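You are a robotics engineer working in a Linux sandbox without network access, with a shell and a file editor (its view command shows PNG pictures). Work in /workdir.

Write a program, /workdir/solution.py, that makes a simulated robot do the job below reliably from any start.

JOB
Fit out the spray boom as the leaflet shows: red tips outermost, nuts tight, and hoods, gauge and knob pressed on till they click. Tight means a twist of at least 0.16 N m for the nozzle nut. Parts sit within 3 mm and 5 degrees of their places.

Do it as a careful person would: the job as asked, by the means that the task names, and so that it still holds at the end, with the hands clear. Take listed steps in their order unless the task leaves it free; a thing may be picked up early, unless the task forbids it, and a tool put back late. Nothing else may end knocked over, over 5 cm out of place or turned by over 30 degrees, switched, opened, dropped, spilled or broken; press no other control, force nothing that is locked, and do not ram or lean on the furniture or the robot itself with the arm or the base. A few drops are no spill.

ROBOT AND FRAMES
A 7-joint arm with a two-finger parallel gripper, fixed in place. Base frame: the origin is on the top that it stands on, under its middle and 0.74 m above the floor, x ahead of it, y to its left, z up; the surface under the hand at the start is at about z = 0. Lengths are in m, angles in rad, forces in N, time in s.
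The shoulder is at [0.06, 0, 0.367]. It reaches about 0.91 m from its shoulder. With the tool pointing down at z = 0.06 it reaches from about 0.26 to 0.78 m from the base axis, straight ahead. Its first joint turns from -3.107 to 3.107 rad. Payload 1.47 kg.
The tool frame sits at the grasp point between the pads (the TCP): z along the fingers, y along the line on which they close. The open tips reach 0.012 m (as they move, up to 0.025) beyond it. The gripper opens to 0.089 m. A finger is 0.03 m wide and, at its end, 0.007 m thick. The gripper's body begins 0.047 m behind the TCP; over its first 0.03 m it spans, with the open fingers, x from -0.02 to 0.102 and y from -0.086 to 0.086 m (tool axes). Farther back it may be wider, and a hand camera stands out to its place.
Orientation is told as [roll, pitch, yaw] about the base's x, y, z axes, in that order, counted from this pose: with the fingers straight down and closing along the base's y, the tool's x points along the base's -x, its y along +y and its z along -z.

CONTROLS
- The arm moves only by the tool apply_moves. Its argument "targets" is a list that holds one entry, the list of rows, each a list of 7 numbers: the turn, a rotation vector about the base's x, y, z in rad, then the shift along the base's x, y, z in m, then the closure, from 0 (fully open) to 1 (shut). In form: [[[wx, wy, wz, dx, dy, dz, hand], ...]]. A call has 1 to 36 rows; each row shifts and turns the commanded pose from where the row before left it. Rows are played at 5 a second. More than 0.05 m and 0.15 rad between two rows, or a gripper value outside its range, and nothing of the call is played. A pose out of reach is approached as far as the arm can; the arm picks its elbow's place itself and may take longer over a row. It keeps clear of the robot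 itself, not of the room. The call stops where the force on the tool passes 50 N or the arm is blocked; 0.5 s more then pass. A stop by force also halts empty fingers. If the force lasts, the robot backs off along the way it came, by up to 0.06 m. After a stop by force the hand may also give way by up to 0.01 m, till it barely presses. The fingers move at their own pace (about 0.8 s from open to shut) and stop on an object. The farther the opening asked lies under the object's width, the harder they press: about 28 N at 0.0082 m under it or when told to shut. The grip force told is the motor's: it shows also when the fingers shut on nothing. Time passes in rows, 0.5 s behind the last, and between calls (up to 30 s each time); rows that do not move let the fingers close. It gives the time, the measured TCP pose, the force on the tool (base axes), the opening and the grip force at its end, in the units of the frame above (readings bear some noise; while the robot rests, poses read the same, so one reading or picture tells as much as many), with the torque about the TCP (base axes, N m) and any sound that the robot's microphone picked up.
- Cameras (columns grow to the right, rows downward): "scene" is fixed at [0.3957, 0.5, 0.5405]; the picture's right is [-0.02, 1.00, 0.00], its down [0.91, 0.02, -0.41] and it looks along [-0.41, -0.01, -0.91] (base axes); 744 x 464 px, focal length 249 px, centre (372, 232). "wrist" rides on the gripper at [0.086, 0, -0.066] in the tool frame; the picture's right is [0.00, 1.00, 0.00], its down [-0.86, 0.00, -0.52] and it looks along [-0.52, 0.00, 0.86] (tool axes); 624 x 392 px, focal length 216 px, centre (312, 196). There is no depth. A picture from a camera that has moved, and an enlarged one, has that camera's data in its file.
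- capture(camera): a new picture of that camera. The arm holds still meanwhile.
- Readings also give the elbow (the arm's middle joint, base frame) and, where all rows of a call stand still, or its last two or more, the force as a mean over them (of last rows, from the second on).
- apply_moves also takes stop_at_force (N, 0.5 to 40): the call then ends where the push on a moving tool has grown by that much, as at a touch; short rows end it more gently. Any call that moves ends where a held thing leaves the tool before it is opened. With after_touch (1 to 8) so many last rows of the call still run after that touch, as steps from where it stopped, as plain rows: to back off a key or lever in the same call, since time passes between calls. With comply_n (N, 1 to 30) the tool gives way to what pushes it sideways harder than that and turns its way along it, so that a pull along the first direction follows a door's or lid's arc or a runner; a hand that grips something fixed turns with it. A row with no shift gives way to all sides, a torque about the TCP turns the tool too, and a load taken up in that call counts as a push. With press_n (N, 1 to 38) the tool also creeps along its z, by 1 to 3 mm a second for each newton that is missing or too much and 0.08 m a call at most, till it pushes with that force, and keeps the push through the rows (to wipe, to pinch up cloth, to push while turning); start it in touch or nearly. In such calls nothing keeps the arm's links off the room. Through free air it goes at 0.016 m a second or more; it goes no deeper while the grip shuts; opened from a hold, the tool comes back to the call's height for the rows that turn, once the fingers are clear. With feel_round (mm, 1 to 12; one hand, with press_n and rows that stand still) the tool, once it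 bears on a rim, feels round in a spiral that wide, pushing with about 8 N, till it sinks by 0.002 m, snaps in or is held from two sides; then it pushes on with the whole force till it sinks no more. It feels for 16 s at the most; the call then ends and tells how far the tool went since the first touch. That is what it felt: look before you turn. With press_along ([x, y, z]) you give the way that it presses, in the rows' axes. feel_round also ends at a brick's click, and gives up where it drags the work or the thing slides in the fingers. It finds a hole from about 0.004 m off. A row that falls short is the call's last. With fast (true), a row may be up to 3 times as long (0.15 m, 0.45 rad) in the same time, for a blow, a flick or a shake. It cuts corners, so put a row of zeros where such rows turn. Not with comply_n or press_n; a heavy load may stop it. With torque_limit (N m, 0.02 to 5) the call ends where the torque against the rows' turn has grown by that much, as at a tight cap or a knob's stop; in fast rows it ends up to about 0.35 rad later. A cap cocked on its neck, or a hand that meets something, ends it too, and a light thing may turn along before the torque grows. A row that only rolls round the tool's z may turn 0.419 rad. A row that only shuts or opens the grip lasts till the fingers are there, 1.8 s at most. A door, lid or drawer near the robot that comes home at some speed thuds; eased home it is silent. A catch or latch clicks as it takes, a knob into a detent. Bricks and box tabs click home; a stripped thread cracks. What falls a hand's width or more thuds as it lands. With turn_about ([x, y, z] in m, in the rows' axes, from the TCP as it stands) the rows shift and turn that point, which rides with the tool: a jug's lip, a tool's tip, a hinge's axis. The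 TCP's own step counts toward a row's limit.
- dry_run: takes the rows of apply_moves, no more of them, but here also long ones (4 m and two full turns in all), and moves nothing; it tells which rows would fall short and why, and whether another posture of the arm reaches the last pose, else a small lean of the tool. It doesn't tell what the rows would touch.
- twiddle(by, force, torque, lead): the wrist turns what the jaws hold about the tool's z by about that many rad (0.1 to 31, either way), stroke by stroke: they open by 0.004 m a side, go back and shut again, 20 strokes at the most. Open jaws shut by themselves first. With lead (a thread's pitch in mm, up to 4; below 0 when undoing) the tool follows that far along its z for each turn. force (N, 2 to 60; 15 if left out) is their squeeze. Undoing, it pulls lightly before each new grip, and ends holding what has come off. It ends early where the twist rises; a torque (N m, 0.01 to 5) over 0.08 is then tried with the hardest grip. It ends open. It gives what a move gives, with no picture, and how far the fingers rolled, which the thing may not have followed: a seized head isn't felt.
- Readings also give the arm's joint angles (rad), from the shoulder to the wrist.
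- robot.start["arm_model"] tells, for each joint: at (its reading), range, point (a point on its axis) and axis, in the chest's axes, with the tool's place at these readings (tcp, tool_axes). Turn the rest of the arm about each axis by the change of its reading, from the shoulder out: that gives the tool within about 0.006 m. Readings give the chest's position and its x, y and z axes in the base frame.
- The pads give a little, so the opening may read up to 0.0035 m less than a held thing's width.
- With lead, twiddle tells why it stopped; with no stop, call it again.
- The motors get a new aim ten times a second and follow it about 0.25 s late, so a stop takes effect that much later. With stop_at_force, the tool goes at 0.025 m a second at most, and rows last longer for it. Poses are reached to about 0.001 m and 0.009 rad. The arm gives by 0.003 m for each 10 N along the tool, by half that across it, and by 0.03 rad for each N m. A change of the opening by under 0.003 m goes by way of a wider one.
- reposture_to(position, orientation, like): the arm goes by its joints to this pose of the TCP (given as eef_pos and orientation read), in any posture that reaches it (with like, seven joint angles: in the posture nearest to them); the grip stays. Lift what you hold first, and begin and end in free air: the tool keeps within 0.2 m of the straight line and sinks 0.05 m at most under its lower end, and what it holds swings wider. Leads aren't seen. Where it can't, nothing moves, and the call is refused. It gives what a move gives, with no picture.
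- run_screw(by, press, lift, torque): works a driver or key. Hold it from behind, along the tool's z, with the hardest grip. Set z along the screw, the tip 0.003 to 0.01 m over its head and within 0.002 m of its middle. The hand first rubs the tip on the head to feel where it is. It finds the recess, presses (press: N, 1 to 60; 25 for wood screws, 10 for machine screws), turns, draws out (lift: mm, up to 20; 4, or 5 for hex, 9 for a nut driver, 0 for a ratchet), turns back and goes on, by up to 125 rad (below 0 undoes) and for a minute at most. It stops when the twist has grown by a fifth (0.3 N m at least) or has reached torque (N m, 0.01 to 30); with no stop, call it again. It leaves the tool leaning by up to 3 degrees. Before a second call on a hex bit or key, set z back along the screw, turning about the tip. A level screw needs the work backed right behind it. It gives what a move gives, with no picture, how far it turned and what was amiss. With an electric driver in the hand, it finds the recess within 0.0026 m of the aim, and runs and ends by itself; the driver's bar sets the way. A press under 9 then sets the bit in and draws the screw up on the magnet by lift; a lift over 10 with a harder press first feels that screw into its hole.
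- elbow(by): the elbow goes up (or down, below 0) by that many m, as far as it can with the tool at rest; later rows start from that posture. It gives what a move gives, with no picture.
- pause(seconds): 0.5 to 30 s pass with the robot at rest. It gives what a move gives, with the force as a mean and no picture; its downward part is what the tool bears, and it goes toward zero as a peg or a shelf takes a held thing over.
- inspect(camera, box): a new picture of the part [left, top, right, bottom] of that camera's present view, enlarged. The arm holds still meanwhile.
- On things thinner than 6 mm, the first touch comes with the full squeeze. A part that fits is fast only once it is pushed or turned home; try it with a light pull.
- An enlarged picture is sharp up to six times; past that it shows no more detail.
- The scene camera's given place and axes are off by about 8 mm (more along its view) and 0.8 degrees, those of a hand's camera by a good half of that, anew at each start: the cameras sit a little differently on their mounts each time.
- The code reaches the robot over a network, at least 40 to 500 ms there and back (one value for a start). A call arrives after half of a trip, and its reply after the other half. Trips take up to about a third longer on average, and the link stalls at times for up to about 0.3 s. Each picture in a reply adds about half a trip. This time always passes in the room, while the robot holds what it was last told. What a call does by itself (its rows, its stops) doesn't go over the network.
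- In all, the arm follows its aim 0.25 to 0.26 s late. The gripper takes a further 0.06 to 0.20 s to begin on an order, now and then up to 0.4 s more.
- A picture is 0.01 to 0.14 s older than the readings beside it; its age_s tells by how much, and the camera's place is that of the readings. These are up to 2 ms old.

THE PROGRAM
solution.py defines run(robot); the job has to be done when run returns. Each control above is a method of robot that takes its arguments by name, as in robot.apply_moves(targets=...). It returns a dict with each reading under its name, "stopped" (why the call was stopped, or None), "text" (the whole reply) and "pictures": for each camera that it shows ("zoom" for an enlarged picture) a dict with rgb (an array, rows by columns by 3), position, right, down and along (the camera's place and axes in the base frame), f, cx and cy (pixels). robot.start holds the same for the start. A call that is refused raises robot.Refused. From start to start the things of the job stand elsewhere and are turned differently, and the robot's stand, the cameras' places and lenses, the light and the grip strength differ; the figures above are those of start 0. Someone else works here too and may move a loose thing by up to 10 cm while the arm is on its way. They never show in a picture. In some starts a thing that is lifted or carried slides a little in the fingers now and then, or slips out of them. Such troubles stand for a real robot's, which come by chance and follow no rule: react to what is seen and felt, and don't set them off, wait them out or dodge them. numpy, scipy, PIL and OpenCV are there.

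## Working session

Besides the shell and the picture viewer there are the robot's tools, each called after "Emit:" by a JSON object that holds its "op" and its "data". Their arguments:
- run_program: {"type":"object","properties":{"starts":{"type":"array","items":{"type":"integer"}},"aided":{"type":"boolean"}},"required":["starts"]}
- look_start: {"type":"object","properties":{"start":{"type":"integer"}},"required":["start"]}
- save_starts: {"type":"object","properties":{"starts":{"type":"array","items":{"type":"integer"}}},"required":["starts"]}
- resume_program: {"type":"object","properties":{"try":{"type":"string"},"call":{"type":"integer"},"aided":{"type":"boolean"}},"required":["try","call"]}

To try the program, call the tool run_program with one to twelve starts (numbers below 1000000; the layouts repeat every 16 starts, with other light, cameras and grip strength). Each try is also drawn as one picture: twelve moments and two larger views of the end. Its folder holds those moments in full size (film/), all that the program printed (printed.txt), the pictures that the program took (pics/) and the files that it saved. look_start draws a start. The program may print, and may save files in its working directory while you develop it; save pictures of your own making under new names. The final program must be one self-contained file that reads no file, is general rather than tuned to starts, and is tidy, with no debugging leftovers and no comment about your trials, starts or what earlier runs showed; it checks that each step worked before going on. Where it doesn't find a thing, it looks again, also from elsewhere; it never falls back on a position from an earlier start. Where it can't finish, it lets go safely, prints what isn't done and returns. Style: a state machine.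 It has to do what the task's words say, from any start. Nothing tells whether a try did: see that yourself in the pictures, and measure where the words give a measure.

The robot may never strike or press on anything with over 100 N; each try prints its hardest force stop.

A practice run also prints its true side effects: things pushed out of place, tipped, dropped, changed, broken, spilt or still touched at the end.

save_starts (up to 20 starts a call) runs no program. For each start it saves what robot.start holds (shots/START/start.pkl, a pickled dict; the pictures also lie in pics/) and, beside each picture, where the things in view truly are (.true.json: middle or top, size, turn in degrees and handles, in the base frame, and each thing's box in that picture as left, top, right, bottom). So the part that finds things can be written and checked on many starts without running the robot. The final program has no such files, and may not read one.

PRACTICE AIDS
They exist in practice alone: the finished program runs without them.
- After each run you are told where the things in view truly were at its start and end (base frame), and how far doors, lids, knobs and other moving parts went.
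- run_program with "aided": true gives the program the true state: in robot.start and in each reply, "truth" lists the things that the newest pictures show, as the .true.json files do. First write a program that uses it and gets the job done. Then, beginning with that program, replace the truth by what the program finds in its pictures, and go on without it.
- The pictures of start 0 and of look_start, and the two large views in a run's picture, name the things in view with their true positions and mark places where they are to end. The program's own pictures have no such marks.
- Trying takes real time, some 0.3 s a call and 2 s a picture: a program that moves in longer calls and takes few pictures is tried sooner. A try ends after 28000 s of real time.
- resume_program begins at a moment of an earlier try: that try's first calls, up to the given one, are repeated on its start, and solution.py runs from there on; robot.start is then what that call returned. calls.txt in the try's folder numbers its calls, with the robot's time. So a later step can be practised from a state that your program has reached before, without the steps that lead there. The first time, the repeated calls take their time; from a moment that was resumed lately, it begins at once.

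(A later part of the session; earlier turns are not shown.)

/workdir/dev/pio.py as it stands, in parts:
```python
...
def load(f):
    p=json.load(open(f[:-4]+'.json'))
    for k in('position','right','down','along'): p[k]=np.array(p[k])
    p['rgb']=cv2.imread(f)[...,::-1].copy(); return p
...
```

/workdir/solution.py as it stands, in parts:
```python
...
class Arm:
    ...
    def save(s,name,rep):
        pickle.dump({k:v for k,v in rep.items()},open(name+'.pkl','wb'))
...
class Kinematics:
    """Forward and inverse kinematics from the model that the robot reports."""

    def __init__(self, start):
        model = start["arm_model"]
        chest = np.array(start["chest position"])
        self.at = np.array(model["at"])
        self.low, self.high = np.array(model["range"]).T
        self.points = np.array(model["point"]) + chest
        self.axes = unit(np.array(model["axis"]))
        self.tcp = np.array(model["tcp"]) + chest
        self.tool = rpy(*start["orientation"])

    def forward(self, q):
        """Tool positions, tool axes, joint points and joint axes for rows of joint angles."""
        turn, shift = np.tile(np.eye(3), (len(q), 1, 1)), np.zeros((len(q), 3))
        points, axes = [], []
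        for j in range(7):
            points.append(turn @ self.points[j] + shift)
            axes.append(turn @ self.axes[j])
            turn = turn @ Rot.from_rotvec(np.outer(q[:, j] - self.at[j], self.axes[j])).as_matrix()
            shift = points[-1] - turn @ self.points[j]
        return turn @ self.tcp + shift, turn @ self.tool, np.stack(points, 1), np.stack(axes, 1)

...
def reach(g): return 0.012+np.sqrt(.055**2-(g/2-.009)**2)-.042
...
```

Emit:
{"op": "resume_program", "data": {"try": "runs/008_start0", "call": 63, "aided": true}}

```text
start 0: the program ran to its end; ended at 211 s after 6 calls; force stops 0; side effects: none; picture: runs/009_start0/film.png
truly, at the start (base frame, m): gauze strainer middle [0.434, 0.567, 0.013], turned -162.0 degrees; red spray tip middle [0.09, 0.33, 0.01], turned 85.0 degrees; gauze strainer middle [0.188, 0.746, 0.013], turned 49.0 degrees; blue spray tip middle [0.277, 0.463, 0.01], turned 63.0 degrees; gauze strainer middle [0.276, 0.353, 0.013], turned -41.0 degrees; gauze strainer middle [0.156, 0.345, 0.013], turned -23.0 degrees; red spray tip middle [0.275, 0.221, 0.01], turned 106.0 degrees; nozzle nut middle [0.407, 0.682, 0.011], turned -34.0 degrees; drift hood middle [0.337, 0.58, 0.025], turned 124.0 degrees; nozzle nut middle [0.154, 0.701, 0.011], turned -168.0 degrees; drift hood middle [0.112, 0.426, 0.025], turned 133.0 degrees; nozzle nut middle [0.266, -0.221, 0.011], turned 39.0 degrees; drift hood middle [0.378, -0.055, 0.025], turned -90.0 degrees; nozzle nut middle [0.224, -0.165, 0.011], turned -175.0 degrees; drift hood middle [0.289, -0.083, 0.025], turned -106.0 degrees; pressure gauge middle [0.273, 0.132, 0.018], turned -2.0 degrees
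truly, at the end (base frame, m): gauze strainer middle [0.434, 0.567, 0.013], turned -162.0 degrees; red spray tip middle [0.09, 0.33, 0.01], turned 85.0 degrees; gauze strainer middle [0.188, 0.746, 0.013], turned 49.0 degrees; blue spray tip middle [0.331, 0.35, 0.077], turned -29.0 degrees; gauze strainer middle [0.276, 0.353, 0.013], turned -41.0 degrees; red spray tip middle [0.275, 0.221, 0.01], turned 106.0 degrees; nozzle nut middle [0.407, 0.682, 0.011], turned -34.0 degrees; drift hood middle [0.337, 0.58, 0.025], turned 124.0 degrees; nozzle nut middle [0.33, 0.35, 0.068], turned 64.0 degrees; drift hood middle [0.112, 0.426, 0.025], turned 133.0 degrees; nozzle nut middle [0.266, -0.221, 0.011], turned 39.0 degrees; drift hood middle [0.378, -0.055, 0.025], turned -90.0 degrees; drift hood middle [0.289, -0.083, 0.025], turned -106.0 degrees; tap knob middle [0.451, -0.045, 0.01], turned 104.0 degrees; boom pipe middle [0.393, 0.28, 0.041], turned -90.0 degrees; leaflet middle [0.615, 0.238, 0.133], turned -85.0 degrees
0.25 t: 172.3 | eef_pos: [0.3299, 0.3494, 0.0886] | orientation: [-0.002, -0.002, 3.107] | force: [0.3, -1.2, -0.9] | mean force: [0.09, 0.19, 0.13] | wrist_torque: [-0.01, -0.02, -0.01] | finger_gap: 0.0411 | gripper_force: 0.0 | fingers rolled: 0.017 | strokes: 2 | stopped: the twist at the wrist rose to the torque asked for ['chest position', 'chest axes', 'fingers rolled', 'strokes', 'truth', 'pictures'] the twist at the wrist rose to the torque asked for
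  TRUE nozzle nut [0.33, 0.349, 0.068] 0 73.0
0.32 t: 184.1 | eef_pos: [0.3299, 0.3494, 0.0885] | orientation: [0.0, -0.004, 3.059] | force: [0.8, -0.3, 1.1] | mean force: [-0.16, 0.15, -0.14] | wrist_torque: [-0.01, -0.01, 0.02] | finger_gap: 0.0411 | gripper_force: 0.0 | fingers rolled: 0.017 | strokes: 2 | stopped: the twist at the wrist rose to the torque asked for ['chest position', 'chest axes', 'fingers rolled', 'strokes', 'truth', 'pictures'] the twist at the wrist rose to the torque asked for
  TRUE nozzle nut [0.33, 0.349, 0.068] 0 70.0
0.42 t: 210.7 | eef_pos: [0.3302, 0.35, 0.0888] | orientation: [0.005, -0.007, 2.101] | force: [0.2, 0.2, 0.4] | mean force: [-0.03, -0.02, 0.16] | wrist_torque: [-0.02, 0.03, -0.01] | finger_gap: 0.0408 | gripper_force: 0.0 | fingers rolled: 3.002 | strokes: 4 ['chest position', 'chest axes', 'fingers rolled', 'strokes', 'truth', 'pictures'] None
  TRUE nozzle nut [0.33, 0.35, 0.068] 0 64.0
```

```bash
cd /workdir; mkdir -p src; cat > src/a_head.py <<'EOF'
"""Fit out the spray boom: strainers, tips, nuts, hoods, gauge and knob, in the leaflet's order.

The hand camera is calibrated on the holes of the parts rack, the bench is surveyed, and each part
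then runs through a state machine: choose, examine, pick, carry, fit, check.
"""
from dataclasses import dataclass, field

import cv2
import numpy as np
from scipy.optimize import least_squares, minimize
from scipy.spatial.transform import Rotation as Rot

MM = 0.001
UP = np.array([0.0, 0.0, 1.0])
TOOL_DOWN = np.diag([-1.0, 1.0, -1.0])


# ---------------------------------------------------------------- geometry

def unit(v):
    return v / np.linalg.norm(v, axis=-1, keepdims=True)


def wrap(angle):
    return (angle + np.pi) % (2 * np.pi) - np.pi


def level(bearing):
    return np.array([np.cos(bearing), np.sin(bearing), 0.0])


def turn(axis, angle):
    return Rot.from_rotvec(np.asarray(axis, float) * angle).as_matrix()


def angle_between(a, b):
    return np.arccos(np.clip(a @ b, -1, 1))


def across(axis):
    """Two unit vectors square to the axis and to each other; the first is level."""
    first = np.cross(UP, axis)
    first = unit(first) if np.linalg.norm(first) > 1e-6 else np.array([1.0, 0.0, 0.0])
    return first, np.cross(axis, first)


def tool_axes(orientation):
    return Rot.from_euler("xyz", orientation).as_matrix() @ TOOL_DOWN


@dataclass
class Pose:
    """A frame: its origin and its axes as columns."""
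    p: np.ndarray
    R: np.ndarray

    @staticmethod
    def on_table(x, y, yaw):
        return Pose(np.array([x, y, 0.0]), turn(UP, yaw))

    def out(self, points):
        return np.asarray(points) @ self.R.T + self.p

    def into(self, points):
        return (np.asarray(points) - self.p) @ self.R

    def shifted(self, by):
        return Pose(self.p + by, self.R)


def boxes(*rows):
    """Boxes from rows of x0, x1, y0, y1, z0, z1 in mm, as an array [box, low or high, axis]."""
    return np.sort(np.array(rows, float).reshape(-1, 3, 2), axis=2).transpose(0, 2, 1) * MM


def box_corners(box):
    return np.array([[x, y, z] for x in box[:, 0] for y in box[:, 1] for z in box[:, 2]])


def box_distance(points, solid):
    """Signed distance of each point from the nearest of the boxes."""
    gap = np.maximum(solid[:, 0] - points[:, None], points[:, None] - solid[:, 1])
    return (np.linalg.norm(np.maximum(gap, 0), axis=2) + np.minimum(gap.max(2), 0)).min(1)


def box_skin(box, pitch):
    """Points on the faces of a box."""
    ticks = [np.linspace(a, b, int(np.ceil((b - a) / pitch)) + 1) for a, b in box.T]
    grid = np.stack(np.meshgrid(*ticks), -1).reshape(-1, 3)
    return grid[(np.isclose(grid, box[0]) | np.isclose(grid, box[1])).any(1)]
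EOF
cat > dev/t1.py <<'EOF'
exec(open('src/a_head.py').read())
import pickle,time
WOOD,TABLE,BLACK,BRASS,PIPE=(.72,.45,.27),(1,.9,.73),(.2,.2,.2),(.85,.6,.12),(1,1,1.05)
FIX=[(WOOD,boxes((-36,36,-260,260,0,12),(36,80,225,260,0,12),(36,80,-260,-225,0,12),(36,160,-30,30,0,12),(-133,-97,-235,235,0,12))),
(PIPE,boxes((-9,9,-240,240,12,36))),(BLACK,boxes(*[(-19,19,v-19,v+19,12,42) for v in(-210,-70,70,210)])),(BRASS,boxes((-15,15,-15,15,12,44),(15,145,-8,8,12,35),(63,98,-14,14,12,42)))]
def feat(rgb):
    rgb=rgb.astype('f'); return np.clip((rgb[...,0]-rgb[...,1])/(rgb[...,0]+rgb[...,1]+10),0,.25)
def find(pics):
    s=.006; g=np.arange(-.9,1.0,s); X,Y=np.meshgrid(g,g,indexing='ij'); G=np.stack([X,Y,0*X+.015],-1); maps=[]
    for p in pics:
        q=(G-p['position'])@np.stack([p['right'],p['down'],p['along']],1); uv=(q[...,:2]/np.maximum(q[...,2:],.01)*p['f']+[p['cx'],p['cy']]).astype('f')
        maps.append(cv2.remap(cv2.GaussianBlur(feat(p['rgb']),(0,0),1),uv,None,1,borderValue=.05))
    t=np.arange(-52,53)*s; T=np.stack([*np.meshgrid(t,t,indexing='ij'),np.zeros((105,105))+.012],-1).reshape(-1,3); res=[]
    for yaw in np.radians(np.arange(-180,180,3)):
        L=Pose.on_table(0,0,yaw).into(T); d=box_distance(L,FIX[0][1]); b=np.min([box_distance(L,f[1]) for f in FIX[1:3]],0)
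        pos=(d<=0)&(b>.004); neg=((d>.004)&(d<.03))|(b<=0); k=(pos/pos.sum()-neg/neg.sum()).reshape(105,105).astype('f')
        sc=cv2.filter2D(maps[0],-1,k); i=np.unravel_index(sc.argmax(),sc.shape); res.append((sc[i],X[i],Y[i],np.degrees(yaw)))
    res=np.array(res); b=res[res[:,0].argmax()]; o=res[abs(wrap(np.radians(res[:,3]-b[3])))>.3,0].max()
    return b.round(3),round(o,3)
np.set_printoptions(suppress=True)
for i in range(16):
    s=pickle.load(open(f'shots/{i}/start.pkl','rb')); t=time.time()
    b,o=find([s['pictures']['scene']]); print(i,b,o,find([s['pictures']['wrist']]),'robot in boom frame',Pose.on_table(b[1],b[2],np.radians(b[3])).into([.06,0,0]).round(2),round(time.time()-t,1))
EOF
python3 dev/t1.py
```

```text
0 [   nan   -0.9   -0.9 -177. ] nan (array([   nan,   -0.9,   -0.9, -177. ]), np.float64(nan)) robot in boom frame [-1.01 -0.85  0.  ] 3.1
1 [   nan   -0.9   -0.9 -177. ] nan (array([   nan,   -0.9,   -0.9, -177. ]), np.float64(nan)) robot in boom frame [-1.01 -0.85  0.  ] 3.0
2 [   nan   -0.9   -0.9 -177. ] nan (array([   nan,   -0.9,   -0.9, -177. ]), np.float64(nan)) robot in boom frame [-1.01 -0.85  0.  ] 3.0
3 [   nan   -0.9   -0.9 -177. ] nan (array([   nan,   -0.9,   -0.9, -177. ]), np.float64(nan)) robot in boom frame [-1.01 -0.85  0.  ] 3.1
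4 [   nan   -0.9   -0.9 -177. ] nan (array([   nan,   -0.9,   -0.9, -177. ]), np.float64(nan)) robot in boom frame [-1.01 -0.85  0.  ] 3.2
5 [   nan   -0.9   -0.9 -177. ] nan (array([   nan,   -0.9,   -0.9, -177. ]), np.float64(nan)) robot in boom frame [-1.01 -0.85  0.  ] 3.1
6 [   nan   -0.9   -0.9 -177. ] nan (array([   nan,   -0.9,   -0.9, -177. ]), np.float64(nan)) robot in boom frame [-1.01 -0.85  0.  ] 3.1
7 [   nan   -0.9   -0.9 -177. ] nan (array([   nan,   -0.9,   -0.9, -177. ]), np.float64(nan)) robot in boom frame [-1.01 -0.85  0.  ] 3.2
8 [   nan   -0.9   -0.9 -177. ] nan (array([   nan,   -0.9,   -0.9, -177. ]), np.float64(nan)) robot in boom frame [-1.01 -0.85  0.  ] 3.0
9 [   nan   -0.9   -0.9 -177. ] nan (array([   nan,   -0.9,   -0.9, -177. ]), np.float64(nan)) robot in boom frame [-1.01 -0.85  0.  ] 3.1
10 [   nan   -0.9   -0.9 -177. ] nan (array([   nan,   -0.9,   -0.9, -177. ]), np.float64(nan)) robot in boom frame [-1.01 -0.85  0.  ] 3.1
11 [   nan   -0.9   -0.9 -177. ] nan (array([   nan,   -0.9,   -0.9, -177. ]), np.float64(nan)) robot in boom frame [-1.01 -0.85  0.  ] 3.1
12 [   nan   -0.9   -0.9 -177. ] nan (array([   nan,   -0.9,   -0.9, -177. ]), np.float64(nan)) robot in boom frame [-1.01 -0.85  0.  ] 3.2
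13 [   nan   -0.9   -0.9 -177. ] nan (array([   nan,   -0.9,   -0.9, -177. ]), np.float64(nan)) robot in boom frame [-1.01 -0.85  0.  ] 3.2
14 [   nan   -0.9   -0.9 -177. ] nan (array([   nan,   -0.9,   -0.9, -177. ]), np.float64(nan)) robot in boom frame [-1.01 -0.85  0.  ] 3.2
15 [   nan   -0.9   -0.9 -177. ] nan (array([   nan,   -0.9,   -0.9, -177. ]), np.float64(nan)) robot in boom frame [-1.01 -0.85  0.  ] 3.1/workdir/dev/t1.py:16: RuntimeWarning: invalid value encountered in divide
  pos=(d<=0)&(b>.004); neg=((d>.004)&(d<.03))|(b<=0); k=(pos/pos.sum()-neg/neg.sum()).reshape(105,105).astype('f')
```

```bash
cd /workdir
sed -i 's/pos=(d<=0)&(b>.004); neg=((d>.004)&(d<.03))|(b<=0)/pos=(d<=.001)\&(b>.004); neg=((d>.004)\&(d<.03))|(b<=.001)/; s/np.zeros((105,105))+.012/np.zeros((105,105))+.0119/' dev/t1.py; python3 -c "
exec(open('src/a_head.py').read())
b=boxes((-36,36,-260,260,0,12),(36,80,225,260,0,12)); print(b, box_distance(np.array([[0,0,.011],[.1,0,0]]),b))"; python3 dev/t1.py
```

```text
[[[-0.036 -0.26   0.   ]
  [ 0.036  0.26   0.012]]

 [[ 0.036  0.225  0.   ]
  [ 0.08   0.26   0.012]]] [-0.001  0.064]
0 [0.086 0.324 0.282 0.   ] 0.033 (array([0.053, 0.33 , 0.276, 3.   ]), np.float64(0.035)) robot in boom frame [-0.26 -0.28  0.  ] 3.1
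1 [  0.084   0.372  -0.036 -45.   ] 0.036 (array([  0.065,   0.366,  -0.03 , -45.   ]), np.float64(0.028)) robot in boom frame [-0.25 -0.2   0.  ] 3.0
2 [  0.077   0.438   0.03  -45.   ] 0.037 (array([  0.048,   0.498,  -0.03 , -45.   ]), np.float64(0.042)) robot in boom frame [-0.25 -0.29  0.  ] 3.1
3 [  0.085   0.438   0.036 -45.   ] 0.036 (array([  0.073,   0.438,   0.036, -45.   ]), np.float64(0.045)) robot in boom frame [-0.24 -0.29  0.  ] 3.1
4 [  0.069   0.282  -0.276 -90.   ] 0.034 (array([  0.044,   0.288,  -0.282, -90.   ]), np.float64(0.021)) robot in boom frame [-0.28 -0.22  0.  ] 3.2
5 [  0.082   0.396  -0.084 -45.   ] 0.033 (array([  0.069,   0.396,  -0.072, -45.   ]), np.float64(0.032)) robot in boom frame [-0.3  -0.18  0.  ] 3.1
6 [  0.079   0.36   -0.096 -45.   ] 0.031 (array([  0.06 ,   0.36 ,  -0.114, -45.   ]), np.float64(0.03)) robot in boom frame [-0.28 -0.14  0.  ] 3.1
7 [  0.072   0.384  -0.264 -90.   ] 0.036 (array([  0.074,   0.384,  -0.288, -90.   ]), np.float64(0.037)) robot in boom frame [-0.26 -0.32  0.  ] 3.1
8 [0.087 0.27  0.276 0.   ] 0.037 (array([0.09 , 0.276, 0.276, 0.   ]), np.float64(0.039)) robot in boom frame [-0.21 -0.28  0.  ] 3.1
9 [  0.068   0.384   0.042 -45.   ] 0.037 (array([  0.056,   0.396,   0.078, -45.   ]), np.float64(0.043)) robot in boom frame [-0.2  -0.26  0.  ] 3.0
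10 [0.091 0.324 0.192 0.   ] 0.04 (array([0.059, 0.33 , 0.18 , 0.   ]), np.float64(0.031)) robot in boom frame [-0.26 -0.19  0.  ] 3.1
11 [0.087 0.33  0.252 0.   ] 0.044 (array([ 0.05 ,  0.312,  0.228, -3.   ]), np.float64(0.043)) robot in boom frame [-0.27 -0.25  0.  ] 3.2
12 [  0.073   0.36   -0.102 -45.   ] 0.046 (array([  0.094,   0.366,  -0.108, -45.   ]), np.float64(0.037)) robot in boom frame [-0.28 -0.14  0.  ] 3.0
13 [0.089 0.33  0.222 0.   ] 0.037 (array([0.063, 0.342, 0.228, 0.   ]), np.float64(0.043)) robot in boom frame [-0.27 -0.22  0.  ] 3.1
14 [  0.091   0.372  -0.114 -45.   ] 0.037 (array([  0.07 ,   0.36 ,  -0.108, -45.   ]), np.float64(0.035)) robot in boom frame [-0.3  -0.14  0.  ] 3.2
15 [  0.071   0.444  -0.036 -45.   ] 0.035 (array([  0.061,   0.432,  -0.042, -45.   ]), np.float64(0.039)) robot in boom frame [-0.3  -0.25  0.  ] 3.3
```

```bash
cd /workdir; cat > src/b_world.py <<'EOF'


# ---------------------------------------------------------------- the things of the job

@dataclass(eq=False)
class Kind:
    """A round part. Heights run along its axis from its foot; all lengths are given in mm."""
    name: str
    colour: str
    sections: list      # cone sections: foot height, foot radius, top height, top radius
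    band: tuple         # heights between which it is gripped
    width: float        # its diameter there
    entry: float        # height of its foot over the table when it first meets its seat
    home: float         # height of its foot over the table when it is fitted
    fitting: str        # "drop", "screw" or "snap"
    rests: tuple        # tilts in degrees at which it can lie on a flat surface

    def __post_init__(self):
        self.sections = np.array(self.sections) * MM
        self.band = np.array(self.band) * MM
        self.width, self.entry, self.home = self.width * MM, self.entry * MM, self.home * MM
        self.rings = self.sections.reshape(-1, 2)
        self.height, self.radius = self.rings.max(0)

    def resting_height(self, tilt):
        """Height of its middle over a flat surface that it touches."""
        along, radius = self.rings.T
        return np.max(radius * abs(np.sin(tilt)) - (along - self.height / 2) * np.cos(tilt))


TIP_SECTIONS = [(0, 3.1, 5.5, 3.1), (5.5, 8, 7.7, 8), (7.7, 5.9, 16.5, 5.9), (16.5, 5.9, 20, 4)]
STRAINER = Kind("strainer", "white", [(0, 5.6, 20, 5.6), (20, 8.3, 24.2, 8.3), (24.2, 8.3, 25, 7.5)],
                (20, 25), 16.6, 67, 47, "drop", (0, 82, 180))
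RED_TIP = Kind("red tip", "red", TIP_SECTIONS, (7.7, 16.5), 11.8, 72, 66.7, "drop", (0, 49, 104, 180))
BLUE_TIP = Kind("blue tip", "blue", TIP_SECTIONS, (7.7, 16.5), 11.8, 72, 66.7, "drop", (0, 49, 104, 180))
NUT = Kind("nut", "yellow", [(0, 14.1, 19, 14.1), (19, 14.1, 21, 12.5)],
           (2, 19), 28, 87, 57.5, "screw", (0, 90, 180))
HOOD = Kind("hood", "green", [(0, 19, 12, 19), (12, 19, 40, 28), (40, 28, 49.6, 28)],
            (40, 49.6), 56, 79, 43, "snap", (0, 77, 180))
GAUGE = Kind("gauge", "white", [(0, 4.6, 10, 4.6), (10, 7.5, 19, 7.5), (19, 20.6, 36, 20.6)],
             (20, 35), 41.4, 56.5, 46, "snap", (0, 50, 90, 180))
KNOB = Kind("knob", "red", [(0, 8.5, 12, 8.5), (12, 18.3, 20, 18.3)],
            (12, 20), 36, 64.5, 55, "snap", (0, 52, 90, 180))
KINDS = (STRAINER, RED_TIP, BLUE_TIP, NUT, HOOD, GAUGE, KNOB)

# The boom's frame: origin on the table under the tee, x along the branch, y along the pipe.
NOZZLES = (-210, -70, 70, 210)
SEATS = {**{f"nozzle {n + 1}": np.array([0, y, 0]) * MM for n, y in enumerate(NOZZLES)},
         "tee": np.zeros(3), "tap": np.array([80, 0, 0]) * MM}
RACK_HOLES = np.array([[-115, 52 * n, 12] for n in range(-4, 5)]) * MM
RACK_BORES = np.array([7.8] * 4 + [10.3] + [12.3] * 4) * MM
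PLANKS = boxes((-133, -97, -235, 235, 0, 12), (-36, 36, -260, 260, 0, 12), (36, 160, -30, 30, 0, 12),
               *[(36, 80, 225 * s, 260 * s, 0, 12) for s in (-1, 1)])
STOPS = boxes((-31, -17, -14, 14, 12, 30), (145, 160, -20, 20, 12, 34),
              *[(-28, 70, 240 * s, 255 * s, 12, 45) for s in (-1, 1)],
              *[(17 * r, 31 * r, 192 * s, 228 * s, 12, 30) for r in (-1, 1) for s in (-1, 1)])
PIPE = boxes((-10, 10, -240, 240, 12, 37), *[(-18, 18, y - 18, y + 18, 12, 41) for y in NOZZLES])
BRASS = boxes((-15, 15, -15, 15, 12, 44), (15, 145, -8, 8, 12, 36), (62, 98, -14, 14, 12, 42))
FIXTURE = np.concatenate([PLANKS, STOPS, PIPE, BRASS])
POSTS = {**{f"nozzle {n + 1}": np.array([(41, 15.3, 51, 15.3), (51, 9.7, 67, 9.7)]) * MM for n in range(4)},
         "tee": np.array([(44, 9.5, 56.5, 9.5)]) * MM,
         "tap": np.array([(42, 10, 55, 10), (55, 4, 64.5, 4)]) * MM}
BACK_WALL = boxes((400, 600, -900, 900, 0, 1200))
LEAFLET_ZONE = boxes((160, 400, -400, 400, 0, 140), (230, 400, -400, 400, 0, 270))

# The leaflet's frame: origin at the middle of its lower edge, x backward, y along that edge.
LEAFLET_LEAN = np.radians(25)
LEAFLET_SHEET = boxes((0, 8, -212, 212, 0, 292))
LEAFLET_PROP = boxes((0, 190, -212, 212, 0, 8), (90, 190, -170, 170, 0, 190))

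# The robot's own stand, in the base frame: plate, pedestal, mast and the arm's foot.
STAND = boxes((-147, 135, -128, 235, 66, 100), (-110, 110, -110, 110, 0, 70),
              (-145, -70, 130, 205, 100, 1200), (-5, 125, -65, 65, 100, 115), (8, 112, -52, 52, 100, 300))


@dataclass(eq=False)
class Part:
    kind: Kind
    middle: np.ndarray
    axis: np.ndarray = field(default_factory=UP.copy)
    seat: str = None        # where it has been fitted
    failures: int = 0

    @property
    def tilt(self):
        return angle_between(self.axis, UP)

    def at(self, height):
        return self.middle + (height - self.kind.height / 2) * self.axis

    def distance(self, points):
        return round_distance(points, self.at(0), self.axis, self.kind.sections)

    def skin(self):
        return ring_points(self.at(0), self.axis, self.kind.rings).reshape(-1, 3)


def ring_points(foot, axis, rings, count=16):
    """Points on circles round an axis, as [circle, point, xyz]."""
    angles = np.linspace(0, 2 * np.pi, count, endpoint=False)[:, None]
    first, second = across(axis)
    circle = np.cos(angles) * first + np.sin(angles) * second
    return foot + rings[:, :1, None] * axis + rings[:, 1:, None] * circle


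def round_distance(points, foot, axis, sections):
    """Signed distance of each point from a stack of cone sections."""
    height = ((points - foot) @ axis)[:, None]
    out = np.linalg.norm(points - foot - height * axis, axis=1, keepdims=True)
    z0, r0, z1, r1 = sections.T
    radial = out - (r0 + (r1 - r0) * np.clip((height - z0) / (z1 - z0), 0, 1))
    axial = np.maximum(z0 - height, height - z1)
    return (np.hypot(np.maximum(radial, 0), np.maximum(axial, 0)) + np.minimum(np.maximum(radial, axial), 0)).min(1)


class Bench:
    """What is known to stand on the table."""

    def __init__(self):
        self.boom = None
        self.leaflet = None
        self.parts = []

    def seat(self, name, height=0.0):
        return self.boom.out(SEATS[name]) + height * UP

    def loose(self, kind=None):
        return [p for p in self.parts if p.seat is None and kind in (None, p.kind)]

    def sheet(self):
        return Pose(self.leaflet.p, self.leaflet.R @ turn([0, 1, 0], LEAFLET_LEAN))

    def solids(self):
        """The fixed things, as pairs of a frame and boxes in it."""
        solids = [(Pose(np.zeros(3), np.eye(3)), STAND)]
        if self.boom:
            solids += [(self.boom, FIXTURE), (self.boom, BACK_WALL)]
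            solids += ([(self.sheet(), LEAFLET_SHEET), (self.leaflet, LEAFLET_PROP)] if self.leaflet
                       else [(self.boom, LEAFLET_ZONE)])
        return solids

    def distance(self, points, without=(), horizon=0.06):
        """Distance of each point from the nearest thing on the table, up to the horizon."""
        middle = (points.min(0) + points.max(0)) / 2
        span = np.linalg.norm(points - middle, axis=1).max() + horizon
        nearest = np.full(len(points), horizon)
        for frame, solid in self.solids():
            inside = frame.into(middle)
            near = solid[np.linalg.norm(inside - np.clip(inside, solid[:, 0], solid[:, 1]), axis=1) < span]
            if len(near):
                nearest = np.minimum(nearest, box_distance(frame.into(points), near))
        for name, sections in POSTS.items() if self.boom else ():
            if np.linalg.norm(self.seat(name, 0.055) - middle) < span + 0.025:
                nearest = np.minimum(nearest, round_distance(points, self.seat(name), UP, sections))
        for part in self.parts:
            if part not in without and np.linalg.norm(part.middle - middle) < span + 0.04:
                nearest = np.minimum(nearest, part.distance(points))
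        return nearest

    def floor(self, point):
        """Height of the surface that a loose thing at this place stands on."""
        return 0.012 if box_distance(self.boom.into([[point[0], point[1], 0.006]]), PLANKS)[0] < 0 else 0.0
EOF
cat > src/c_arm.py <<'EOF'


# ---------------------------------------------------------------- hand and arm

OPEN_GAP = 0.0888
PAD_HALF_WIDTH = 0.015
TRAVEL_HEIGHT = 0.18
HAND_BODY = boxes((-27, 27, -52, 52, -90, -47), (-38, 38, -55, 52, -180, -90), (-58, -30, -20, 20, -118, -76),
                  (72, 112, -20, 20, -97, -55), (38, 80, -8, 8, -125, -85))


class Unable(Exception):
    """A step cannot be done the way it was tried."""


class Slipped(Exception):
    """The held part has left the fingers."""


def finger_reach(gap):
    """How far the finger ends stand beyond the TCP; they swing on 55 mm links."""
    return np.sqrt(0.055 ** 2 - (gap / 2 - 0.009) ** 2) - 0.030


def finger_boxes(gap):
    """Both fingers in the tool frame: two ends, two middles, then the knuckles."""
    y, z = gap / 2 / MM, finger_reach(gap) / MM
    outline = [(15.5, 0, 7, 0, 15), (16, 0, 13, 15, 37), (20, 2, 23, 37, 50), (20, 2, 38, 50, 72), (7, 20, 47, 60, 90)]
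    return boxes(*[(-x, x, side * (y + y0), side * (y + y1), z - z0, z - z1)
                   for x, y0, y1, z0, z1 in outline for side in (-1, 1)])


class Kinematics:
    """Forward and inverse kinematics from the model that the robot reports."""

    def __init__(self, start):
        model = start["arm_model"]
        chest = np.array(start["chest position"])
        self.at = np.array(model["at"])
        self.low, self.high = np.array(model["range"]).T
        self.points = np.array(model["point"]) + chest
        self.axes = unit(np.array(model["axis"]))
        self.tcp = np.array(model["tcp"]) + chest
        self.tool = tool_axes(start["orientation"])

    def forward(self, q):
        """Tool positions, tool axes, joint points and joint axes for rows of joint angles."""
        turned, shift = np.tile(np.eye(3), (len(q), 1, 1)), np.zeros((len(q), 3))
        points, axes = [], []
        for j in range(7):
            points.append(turned @ self.points[j] + shift)
            axes.append(turned @ self.axes[j])
            turned = turned @ Rot.from_rotvec(np.outer(q[:, j] - self.at[j], self.axes[j])).as_matrix()
            shift = points[-1] - turned @ self.points[j]
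        return turned @ self.tcp + shift, turned @ self.tool, np.stack(points, 1), np.stack(axes, 1)

    def solve(self, poses, seed=None):
        """Elbow-up joint angles for tool poses, and which of the poses they reach."""
        p, R = np.array([pose.p for pose in poses]), np.array([pose.R for pose in poses])
        q = self.first_guess(p, R) if seed is None else np.tile(seed, (len(p), 1))
        for step in range(24):
            tcp, tool, points, axes = self.forward(q)
            miss = np.hstack([p - tcp, 0.3 * Rot.from_matrix(R @ tool.transpose(0, 2, 1)).as_rotvec()])
            Jt = np.concatenate([np.cross(axes, tcp[:, None] - points), 0.3 * axes], 2)
            J = Jt.transpose(0, 2, 1)
            pull = -q * [0, 0, 0.5, 0, 0.1, 0, 0] * (step < 16)
            rest = miss[..., None] - J @ pull[..., None]
            change = pull + (Jt @ np.linalg.solve(J @ Jt + 1e-4 * np.eye(6), rest))[..., 0]
            q += change / np.maximum(1, abs(change).max(1, keepdims=True) / 0.4)
        if seed is None:
            q[:, 6] = wrap(q[:, 6])
        margin = np.array([0.1, 0.1, 0.1, 0.05, 0.1, 0.1, 0.2])
        inside = ((q > self.low + margin) & (q < self.high - margin)).all(1) & (q[:, 3] > 0.62)
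        return q, inside & (np.linalg.norm(miss, axis=1) < 0.001)

    def first_guess(self, p, R):
        wrist = p - 0.247 * R[:, :, 2] - self.points[0]
        out = np.hypot(wrist[:, 0], wrist[:, 1])
        q = np.zeros((len(p), 7))
        q[:, 0] = np.arctan2(wrist[:, 1], wrist[:, 0])
        q[:, 1] = np.interp(out, [0.15, 0.35, 0.75], [0.0, 0.1, 1.2])
        q[:, 3] = np.interp(out, [0.15, 0.35, 0.75], [2.9, 2.6, 1.0])
        q[:, 5] = np.pi - q[:, 1] - q[:, 3]
        q[:, 6] = wrap(q[:, 0] - np.arctan2(R[:, 1, 0] + R[:, 0, 1], R[:, 0, 0] - R[:, 1, 1]))
        return q

    def links(self, q):
        """Points along the middle of the wrist and forearm, as [posture, point, xyz]."""
        tcp, tool, points, axes = self.forward(q)
        along_tool = [tcp - back * tool[:, :, 2] for back in (0.2, 0.25)]
        return np.stack(along_tool + [points[:, 4] - back * axes[:, 4] for back in (0, 0.06, 0.12, 0.2, 0.3)], 1)


class Arm:
    """The robot's controls, with the commanded pose, the grip and the sounds kept track of."""

    def __init__(self, robot):
        self.robot = robot
        self.holding = None     # width of the thing in the fingers
        self.sounds = ""
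        self.note(robot.start)
        self.aim = self.pose
        self.asked_gap = self.gap

    def note(self, reply):
        self.reply = reply
        self.pose = Pose(np.array(reply["eef_pos"], float), tool_axes(reply["orientation"]))
        self.joints = np.array(reply["joint angles"], float)
        self.gap = reply["finger_gap"]
        self.sounds += str(reply.get("heard", ""))

    def check_hold(self):
        if self.holding and self.gap < max(self.holding - 0.0045, self.asked_gap + 0.001):
            self.holding = None
            self.aim = self.pose
            raise Slipped()

    def play(self, rows, **options):
        closure = float(np.clip(1 - self.asked_gap / OPEN_GAP, 0, 1))
        self.note(self.robot.apply_moves(targets=[[[*map(float, row), closure] for row in rows]], **options))

    def line(self, goal, step=0.015, touch=None):
        """Move straight to a pose. With touch (N), stop at such a push and tell whether there was one."""
        start, shift = self.aim, goal.p - self.aim.p
        spin = Rot.from_matrix(goal.R @ start.R.T).as_rotvec()
        count = int(np.clip(np.ceil(max(np.linalg.norm(shift) / step, np.linalg.norm(spin) / 0.1)), 1, 34))
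        rows = [np.r_[spin, shift] / count] * count
        if touch:
            self.play(rows, stop_at_force=touch)
        else:
            self.play(rows + [np.zeros(6)] * int(np.linalg.norm(shift) > 0.004))
        stopped = bool(self.reply["stopped"])
        self.aim = goal
        if stopped and touch:
            self.aim = Pose(start.p + shift * ((self.pose.p - start.p) @ shift) / (shift @ shift), goal.R)
        self.check_hold()
        if (stopped and not touch) or np.linalg.norm(self.pose.p - self.aim.p) > 0.012:
            self.aim = self.pose
            raise Unable(f"the arm did not get there ({self.reply['stopped']})")
        return stopped

    def settle(self, goal, within, tries=3):
        """Correct the small error with which a pose was reached."""
        for _ in range(tries):
            miss = goal.p - self.pose.p
            if np.linalg.norm(miss) < within:
                return
            self.line(self.aim.shifted(0.7 * miss))

    def grip(self, gap):
        self.asked_gap = float(np.clip(gap, 0, OPEN_GAP))
        self.play([np.zeros(6)] * 2)

    def let_go(self, gap):
        self.holding = None
        self.grip(gap)

    def swing(self, goal, joints):
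        """Go to a pose by the joints."""
        orientation = Rot.from_matrix(goal.R @ TOOL_DOWN).as_euler("xyz")
        try:
            self.note(self.robot.reposture_to(position=goal.p.tolist(), orientation=orientation.tolist(),
                                              like=joints.tolist()))
        except self.robot.Refused as refusal:
            raise Unable(f"no way to that pose ({refusal})")
        arrived = not self.reply["stopped"] and np.linalg.norm(self.pose.p - goal.p) < 0.008
        self.aim = goal if arrived else self.pose
        self.check_hold()
        if not arrived:
            raise Unable(f"the arm was stopped on its way ({self.reply['stopped']})")

    def can_follow(self, *goals):
        """Whether straight moves through these poses are in reach from here."""
        rows, last = [], self.aim
        for goal in goals:
            rows.append([*Rot.from_matrix(goal.R @ last.R.T).as_rotvec().tolist(), *(goal.p - last.p).tolist(),
                         float(1 - self.asked_gap / OPEN_GAP)])
            last = goal
        return "would fall short" not in self.robot.dry_run(targets=[rows])["text"]

    def screw(self, angle, torque, pitch):
        """Turn what is between the fingers; gives how far they rolled and whether the torque was reached."""
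        self.holding = None
        self.note(self.robot.twiddle(by=angle, torque=torque, lead=pitch))
        self.aim, self.asked_gap = self.pose, self.gap
        return float(self.reply["fingers rolled"]), "torque asked" in (self.reply["stopped"] or "")
EOF
cat > src/d_eye.py <<'EOF'


# ---------------------------------------------------------------- pictures

class View:
    """A picture with its camera; the mount's error (shift and turn, in the camera's axes) is allowed for."""

    def __init__(self, picture, mount_error=np.zeros(6), tool=None, gap=OPEN_GAP):
        self.picture, self.tool, self.gap = picture, tool, gap
        self.rgb = np.asarray(picture["rgb"])
        self.f = picture["f"]
        self.centre = np.array([picture["cx"], picture["cy"]]) - 0.5
        self.size = np.array(self.rgb.shape[1::-1])
        axes = np.stack([picture["right"], picture["down"], picture["along"]], 1)
        self.told = Pose(np.array(picture["position"], float), Rot.from_matrix(axes).as_matrix())
        self.correct(mount_error)

    def correct(self, mount_error):
        self.camera = Pose(self.told.out(mount_error[:3]), self.told.R @ Rot.from_rotvec(mount_error[3:]).as_matrix())

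    def pixels(self, points):
        seen = self.camera.into(points)
        return seen[..., :2] / np.maximum(seen[..., 2:], 0.002) * self.f + self.centre

    def shows(self, points, border=2):
        pixels = self.pixels(points)
        return ((pixels >= border) & (pixels <= self.size - 1 - border)).all(-1)

    def rays(self, pixels):
        flat = (np.asarray(pixels) - self.centre) / self.f
        return unit(np.concatenate([flat, np.ones_like(flat[..., :1])], -1)) @ self.camera.R.T

    def at_height(self, pixels, height):
        rays = self.rays(pixels)
        return self.camera.p + rays * (height - self.camera.p[2]) / np.minimum(rays[..., 2:], -0.01)

    def sample(self, image, points, outside=0.0):
        """The image's values at a two-dimensional array of points."""
        return cv2.remap(image, self.pixels(points).astype(np.float32), None, cv2.INTER_LINEAR, borderValue=outside)


class Eye:
    """The hand camera."""

    def __init__(self, robot, arm):
        self.robot, self.arm = robot, arm
        self.whole = robot.start["pictures"]["wrist"]
        told = View(self.whole).told
        self.mount = Pose(arm.pose.into(told.p), arm.pose.R.T @ told.R)
        self.mount_error = np.zeros(6)

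    def tool_for(self, camera):
        axes = camera.R @ self.mount.R.T
        return Pose(camera.p - axes @ self.mount.p, axes)

    def view_of(self, picture):
        view = View(picture, self.mount_error, gap=self.arm.gap)
        view.tool = self.tool_for(view.told)
        return view

    def look(self):
        return self.view_of(self.robot.capture(camera="wrist")["pictures"]["wrist"])

    def look_at(self, point, radius):
        """An enlarged picture of what lies within the radius of a point."""
        seen = self.mount.into(self.arm.pose.into(point))
        half = np.array([self.whole["cx"], self.whole["cy"]])
        depth = max(seen[2], 0.03)
        share = np.clip(self.whole["f"] * radius * np.linalg.norm(seen) / depth ** 2 / half[1], 1 / 6, 1)
        if share > 0.8:
            return self.look()
        middle = np.clip(half + self.whole["f"] * seen[:2] / depth, share * half, (2 - share) * half)
        box = np.round([*(middle - share * half), *(middle + share * half)]).astype(int).tolist()
        return self.view_of(self.robot.inspect(camera="wrist", box=box)["pictures"]["zoom"])


def table_grid(middle, half, pitch, height):
    ticks = np.arange(-round(half / pitch), round(half / pitch) + 1) * pitch
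    x, y = np.meshgrid(middle[0] + ticks, middle[1] + ticks, indexing="ij")
    return np.stack([x, y, np.full_like(x, height)], -1)


def find_cradle(view, middle, half, yaws, pitch):
    """Match the wooden cradle and rack to a picture. Gives the boom's frame, or None."""
    rgb = view.rgb.astype(np.float32)
    wood = cv2.GaussianBlur(np.clip((rgb[..., 0] - rgb[..., 1]) / (rgb.sum(2) + 10), 0, 0.25), (0, 0), 1)
    grid = table_grid(middle, half + 0.3, pitch, 0.015)
    plan = view.sample(wood, grid, outside=0.05)
    patch = table_grid((0, 0), 0.31, pitch, 0.0119)
    best, frame = 0.055, None
    for yaw in yaws:
        points = Pose.on_table(0, 0, yaw).into(patch.reshape(-1, 3))
        plank, pipe = box_distance(points, PLANKS), box_distance(points, PIPE)
        on, off = (plank < 0.001) & (pipe > 0.004), ((plank > 0.004) & (plank < 0.03)) | (pipe < 0.001)
        kernel = (on / on.sum() - off / off.sum()).reshape(patch.shape[:2]).astype(np.float32)
        match = cv2.filter2D(plan, -1, kernel)
        if match.max() > best:
            best = match.max()
            frame = Pose.on_table(*grid.reshape(-1, 3)[match.argmax(), :2], yaw)
    return frame


def find_hole(view, expected, bore, search, pitch=0.0003):
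    """The middle of a dark round hole in a level surface near the expected point, or None."""
    grid = table_grid(expected, bore / 2 + search, pitch, expected[2])
    if not view.shows(grid[::len(grid) - 1, ::len(grid) - 1]).all():
        return None
    red = view.sample(view.rgb[..., 0].astype(np.float32), grid)
    around = np.percentile(red, 70)
    dark = np.clip((0.75 * around - red) / (0.45 * around + 1), 0, 1)
    count, labels, stats, _ = cv2.connectedComponentsWithStats((dark > 0).astype(np.uint8))
    for n in range(1, count):
        left, top, width, height = stats[n, :4]
        weight = dark * (labels == n)
        diameter = 2 * pitch * np.sqrt(weight.sum() / np.pi)
        whole = min(left, top) > 0 and max(left + width, top + height) < len(grid)
        if whole and abs(np.log(width / height)) < 0.2 and abs(diameter - bore) < 0.0012:
            return np.tensordot(weight, grid, 2) / weight.sum()
    return None


def calibrate(views, boom, mount_error):
    """Fit the camera's mount and the rack's place to the rack's holes as several views show them.

    Gives the mount's error, the boom's frame and how many of the views agree with them.
    """
    x = np.r_[mount_error, boom.p[:2], np.arctan2(boom.R[1, 0], boom.R[0, 0])]
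    for search, softness in ((0.012, 0.5), (0.005, 0.12)):
        sightings = []
        for view in views:
            view.correct(x[:6])
            holes = enumerate(zip(Pose.on_table(*x[6:]).out(RACK_HOLES), RACK_BORES))
            found = {n: find_hole(view, hole, bore, search) for n, (hole, bore) in holes
                     if unit(view.camera.p - hole)[2] > 0.55}
            found = {n: view.pixels(hole) for n, hole in found.items() if hole is not None}
            if found:
                sightings.append((view, list(found), np.array(list(found.values()))))

        def misses(x):
            holes = Pose.on_table(*x[6:]).out(RACK_HOLES)
            for view, _, _ in sightings:
                view.correct(x[:6])
            return [(view.pixels(holes[numbers]) - pixels).ravel() for view, numbers, pixels in sightings]

        x = least_squares(lambda x: np.concatenate(misses(x) + [12 * x[:6]]), x,
                          loss="cauchy" if softness < 0.2 else "soft_l1", f_scale=softness, x_scale=MM).x
    agreeing = sum(len(miss) >= 6 and np.median(abs(miss)) < 0.25 for miss in misses(x))
    DEBUG("calibrate", (x * 1000).round(2), [(len(m) // 2, round(float(np.median(abs(m))), 2)) for m in misses(x)])
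    for view in views:
        view.correct(x[:6])
    return x[:6], Pose.on_table(*x[6:]), agreeing
EOF
cat > src/f_move.py <<'EOF'


# ---------------------------------------------------------------- planning the arm's way

LINK_RADIUS = 0.05
BODY_SKIN = np.vstack([box_skin(box, 0.02) for box in HAND_BODY])


class Pilot:
    """Takes the hand from place to place, clear of what stands on the bench."""

    def __init__(self, arm, eye, bench, kinematics):
        self.arm, self.eye, self.bench, self.kinematics = arm, eye, bench, kinematics

    def room(self, points, without=()):
        """The least distance of these points from the table and the things on it."""
        return min(self.bench.distance(points, without).min(), points[:, 2].min())

    def arm_room(self, joints, without=()):
        links = self.kinematics.links(joints[None])[0]
        return min(self.bench.distance(links, without, 0.1).min(), links[:, 2].min()) - LINK_RADIUS

    def rooms_along(self, start, end, load):
        """The room round hand, load and arm at postures evenly spaced between two sets of joint angles."""
        hand = np.vstack([box_corners(box) for box in (*finger_boxes(self.arm.gap), *HAND_BODY)]
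                         + ([load.skin()[::2]] if load else []))
        postures = np.linspace(start, end, 3 + int(abs(end - start) @ [14, 14, 8, 10, 5, 5, 2]))
        tcps, tools, _, _ = self.kinematics.forward(postures)
        return np.array([min(self.room(Pose(p, R).out(hand)), self.arm_room(q))
                         for p, R, q in zip(tcps, tools, postures)])

    def way_is_clear(self, start, end, load):
        rooms = self.rooms_along(start, end, load)
        return rooms.min() > min(0.025, 0.8 * rooms[0], 0.8 * rooms[-1], rooms[0] - MM)

    def travel(self, goal, joints, load=None):
        """Go to a pose by the joints, by way of higher poses where the direct way is not clear."""
        here = self.arm.joints
        if self.way_is_clear(here, joints, load):
            return self.arm.swing(goal, joints)
        shoulder = self.kinematics.points[0]
        for height, out in ((0.24, 0.6), (0.26, 0.42), (0.38, 0.42)):
            vias = []
            for end in (self.arm.pose, goal):
                offset = (end.p - shoulder) * [1, 1, 0]
                place = shoulder * [1, 1, 0] + unit(offset) * np.clip(np.linalg.norm(offset), 0.3, out)
                vias.append(Pose(place + max(height, end.p[2]) * UP, end.R))
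            (first, second), reached = self.kinematics.solve(vias)
            for route in ([0], [1], [0, 1]):
                postures = [here, *[(first, second)[n] for n in route], joints]
                if reached[route].all() and all(self.way_is_clear(a, b, load) for a, b in zip(postures, postures[1:])):
                    for n in route:
                        self.arm.swing(vias[n], (first, second)[n])
                    return self.arm.swing(goal, joints)
        raise Unable("no clear way for the arm")

    def point_camera(self, place, target, roll=None):
        """Bring the camera to a place, looking at the target; roll is the last joint's preferred angle."""
        along = unit(target - place)
        right, down = across(along)
        poses = [self.eye.tool_for(Pose(place, np.stack([right, down, along], 1) @ turn(UP, spin) @ turn([1, 0, 0], nod)))
                 for spin in np.radians(np.arange(0, 360, 20)) for nod in (0, -0.3)]
        joints, reached = self.kinematics.solve(poses)
        costs = 0.5 * abs(joints[:, 4]) + (abs(joints - self.arm.joints).max(1) + 0.3 * abs(joints[:, 6])
                                           if roll is None else 3 * abs(joints[:, 6] - roll))
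        hand = np.vstack([BODY_SKIN] + [box_corners(box) for box in finger_boxes(self.arm.gap)])
        usable = (n for n in np.argsort(costs)
                  if reached[n] and min(self.room(poses[n].out(hand)), self.arm_room(joints[n])) > 0.025)
        for _, n in zip(range(3), usable):
            try:
                self.travel(poses[n], joints[n])
                self.arm.line(poses[n])
                return True
            except Unable as trouble:
                DEBUG("point_camera", trouble)
                continue
        return False
EOF
cat > dev/dbg.py <<'EOF'
import time as _time
np.set_printoptions(suppress=True, linewidth=200, precision=4)
def DEBUG(*a): print('  #', *a)
EOF
cat > dev/e7.py <<'EOF'
def run(robot):
    arm=Arm(robot); eye=Eye(robot,arm); bench=Bench(); kin=Kinematics(robot.start); pilot=Pilot(arm,eye,bench,kin)
    bench.boom=find_cradle(View(robot.start['pictures']['scene']),(0.1,0),0.6,np.radians(np.arange(0,360,5)),0.008)
    def look(e,t,roll=None):
        ok=pilot.point_camera(bench.boom.out(e),bench.boom.out(t),roll)
        if not ok: print('cannot',e); return []
        return [eye.look()]
    views=look([-.04,.04,.36],[-.04,.04,0])
    yaw=np.arctan2(bench.boom.R[1,0],bench.boom.R[0,0])
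    bench.boom=find_cradle(views[0],bench.boom.p,0.07,yaw+np.radians(np.arange(-5,5.1,1)),0.003)
    for e,t,roll in (([-.115,.1,.24],[-.115,.1,0],2.4),([-.03,.16,.24],[-.115,.08,0],.8),([-.115,.05,.24],[-.115,.12,0],-.8),([-.1,.14,.24],[-.115,.06,0],-2.4)):
        views+=look(e,t,roll)
    eye.mount_error,bench.boom,n=calibrate(views,bench.boom,eye.mount_error)
    for e in ([-.2,.22,.32],[-.12,.42,.32],[.06,.34,.34],[.08,0,.36],[-.03,-.2,.34],[.08,-.38,.34],[-.2,-.5,.32]):
        views+=look(e,[e[0],e[1],0])
    eye.mount_error,bench.boom,n=calibrate(views,bench.boom,eye.mount_error)
    np.save('cal.npy',np.r_[eye.mount_error,bench.boom.p[:2],np.arctan2(bench.boom.R[1,0],bench.boom.R[0,0])])
    print(arm.reply['t'],_time.process_time())
EOF
cat src/a_head.py dev/dbg.py src/b_world.py src/c_arm.py src/d_eye.py src/f_move.py dev/e7.py > solution.py
```

```text
(no output)
```

Emit:
{"op": "run_program", "data": {"starts": [4,9]}}

```text
start 4: the program ran to its end; ended at 43 s after 36 calls; force stops 0; side effects: none; picture: runs/010_start4/film.png
truly, at the start (base frame, m): gauze strainer middle [0.556, -0.285, 0.013], turned -29.0 degrees; red spray tip middle [0.069, -0.491, 0.01], turned -62.0 degrees; gauze strainer middle [0.629, -0.307, 0.013], turned 144.0 degrees; gauze strainer middle [0.346, -0.231, 0.013], turned 65.0 degrees; blue spray tip middle [-0.226, -0.336, 0.01], turned -129.0 degrees; gauze strainer middle [0.385, -0.162, 0.018], turned -138.0 degrees; red spray tip middle [0.274, -0.12, 0.007], turned -2.0 degrees; nozzle nut middle [0.77, -0.181, 0.011], turned 40.0 degrees; drift hood middle [0.456, 0.022, 0.025], turned -140.0 degrees; nozzle nut middle [0.625, -0.362, 0.011], turned -87.0 degrees; drift hood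 middle [0.667, -0.163, 0.025], turned -37.0 degrees; nozzle nut middle [0.095, -0.222, 0.011], turned 52.0 degrees; drift hood middle [-0.005, -0.195, 0.025], turned -81.0 degrees; nozzle nut middle [-0.192, -0.409, 0.011], turned 83.0 degrees; drift hood middle [-0.07, -0.308, 0.025], turned -75.0 degrees; pressure gauge middle [0.385, -0.086, 0.018], turned -117.0 degrees
truly, at the end (base frame, m): red spray tip middle [0.069, -0.491, 0.01], turned -62.0 degrees; blue spray tip middle [0.181, -0.21, 0.01], turned 29.0 degrees; gauze strainer middle [0.346, -0.231, 0.013], turned 65.0 degrees; blue spray tip middle [-0.226, -0.336, 0.01], turned -129.0 degrees; gauze strainer middle [0.385, -0.162, 0.018], turned -138.0 degrees; nozzle nut middle [0.77, -0.181, 0.011], turned 40.0 degrees; drift hood middle [0.456, 0.022, 0.025], turned -140.0 degrees; nozzle nut middle [0.625, -0.362, 0.011], turned -87.0 degrees; drift hood middle [0.667, -0.163, 0.025], turned -37.0 degrees; nozzle nut middle [0.095, -0.222, 0.011], turned 52.0 degrees; drift hood middle [-0.005, -0.195, 0.025], turned -81.0 degrees; nozzle nut middle [-0.192, -0.409, 0.011], turned 83.0 degrees; drift hood middle [-0.07, -0.308, 0.025], turned -75.0 degrees; pressure gauge middle [0.385, -0.086, 0.018], turned -117.0 degrees; tap knob middle [0.077, -0.356, 0.01], turned 175.0 degrees
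  # calibrate [   -3.25    -3.48    -1.48    -6.71     0.55     0.26   279.3   -280.27 -1572.56] [(3, 0.22), (4, 0.05), (3, 0.2), (6, 0.09), (7, 0.06)]
  # calibrate [   -3.05    -3.59    -1.46    -7.34     0.25    -1.64   279.58  -280.44 -1570.53] [(3, 0.26), (4, 0.04), (3, 0.24), (6, 0.12), (7, 0.07), (4, 0.04), (3, 0.14)]
43.0 2.090897361

start 9: the program ran to its end; ended at 56 s after 36 calls; force stops 0; side effects: none; picture: runs/010_start9/film.png
truly, at the start (base frame, m): gauze strainer middle [0.42, 0.471, 0.013], turned 169.0 degrees; red spray tip middle [0.46, 0.199, 0.01], turned -53.0 degrees; gauze strainer middle [0.422, 0.359, 0.013], turned -154.0 degrees; blue spray tip middle [0.475, 0.396, 0.01], turned -6.0 degrees; gauze strainer middle [0.539, 0.414, 0.013], turned -80.0 degrees; blue spray tip middle [0.195, -0.248, 0.01], turned -178.0 degrees; gauze strainer middle [0.366, 0.292, 0.013], turned -104.0 degrees; red spray tip middle [0.15, -0.067, 0.01], turned -12.0 degrees; nozzle nut middle [0.548, 0.297, 0.011], turned 47.0 degrees; drift hood middle [0.774, 0.312, 0.025], turned 13.0 degrees; nozzle nut middle [0.379, 0.149, 0.011], turned 13.0 degrees; drift hood middle [0.737, 0.208, 0.025], turned -150.0 degrees; nozzle nut middle [0.095, -0.307, 0.011], turned 31.0 degrees; drift hood middle [0.4, -0.299, 0.025], turned -103.0 degrees; nozzle nut middle [0.274, -0.289, 0.011], turned 98.0 degrees; drift hood middle [0.059, -0.236, 0.025], turned -51.0 degrees
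truly, at the end (base frame, m): gauze strainer middle [0.42, 0.471, 0.013], turned 169.0 degrees; red spray tip middle [0.46, 0.199, 0.01], turned -53.0 degrees; gauze strainer middle [0.422, 0.359, 0.013], turned -154.0 degrees; gauze strainer middle [0.539, 0.414, 0.013], turned -80.0 degrees; blue spray tip middle [0.195, -0.248, 0.01], turned -178.0 degrees; gauze strainer middle [0.366, 0.292, 0.013], turned -104.0 degrees; red spray tip middle [0.15, -0.067, 0.01], turned -12.0 degrees; nozzle nut middle [0.548, 0.297, 0.011], turned 47.0 degrees; drift hood middle [0.774, 0.312, 0.025], turned 13.0 degrees; nozzle nut middle [0.379, 0.149, 0.011], turned 13.0 degrees; drift hood middle [0.737, 0.208, 0.025], turned -150.0 degrees; nozzle nut middle [0.095, -0.307, 0.011], turned 31.0 degrees; drift hood middle [0.4, -0.299, 0.025], turned -103.0 degrees; nozzle nut middle [0.274, -0.289, 0.011], turned 98.0 degrees; drift hood middle [0.059, -0.236, 0.025], turned -51.0 degrees; pressure gauge middle [0.242, 0.196, 0.018], turned -97.0 degrees
  # calibrate [   1.37    1.72   -2.23    3.06  -11.69    9.5   395.85   70.54 -785.43] [(7, 0.07), (7, 0.24), (8, 0.07), (5, 0.31), (9, 0.03)]
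  # calibrate [   1.02    1.55   -2.31    2.3   -10.56   10.48  395.88   70.45 -785.87] [(7, 0.05), (7, 0.15), (8, 0.21), (5, 0.24), (9, 0.07), (7, 0.04), (5, 0.05), (7, 0.05), (7, 0.05), (5, 0.06)]
55.1 2.126919624
```

```bash
cd /workdir; ls runs/010*
```

```text
runs/010_start4:
cal.npy
calls.txt
film
film.png
pics
printed.txt
solution.py

runs/010_start9:
cal.npy
calls.txt
film
film.png
pics
printed.txt
solution.py
```

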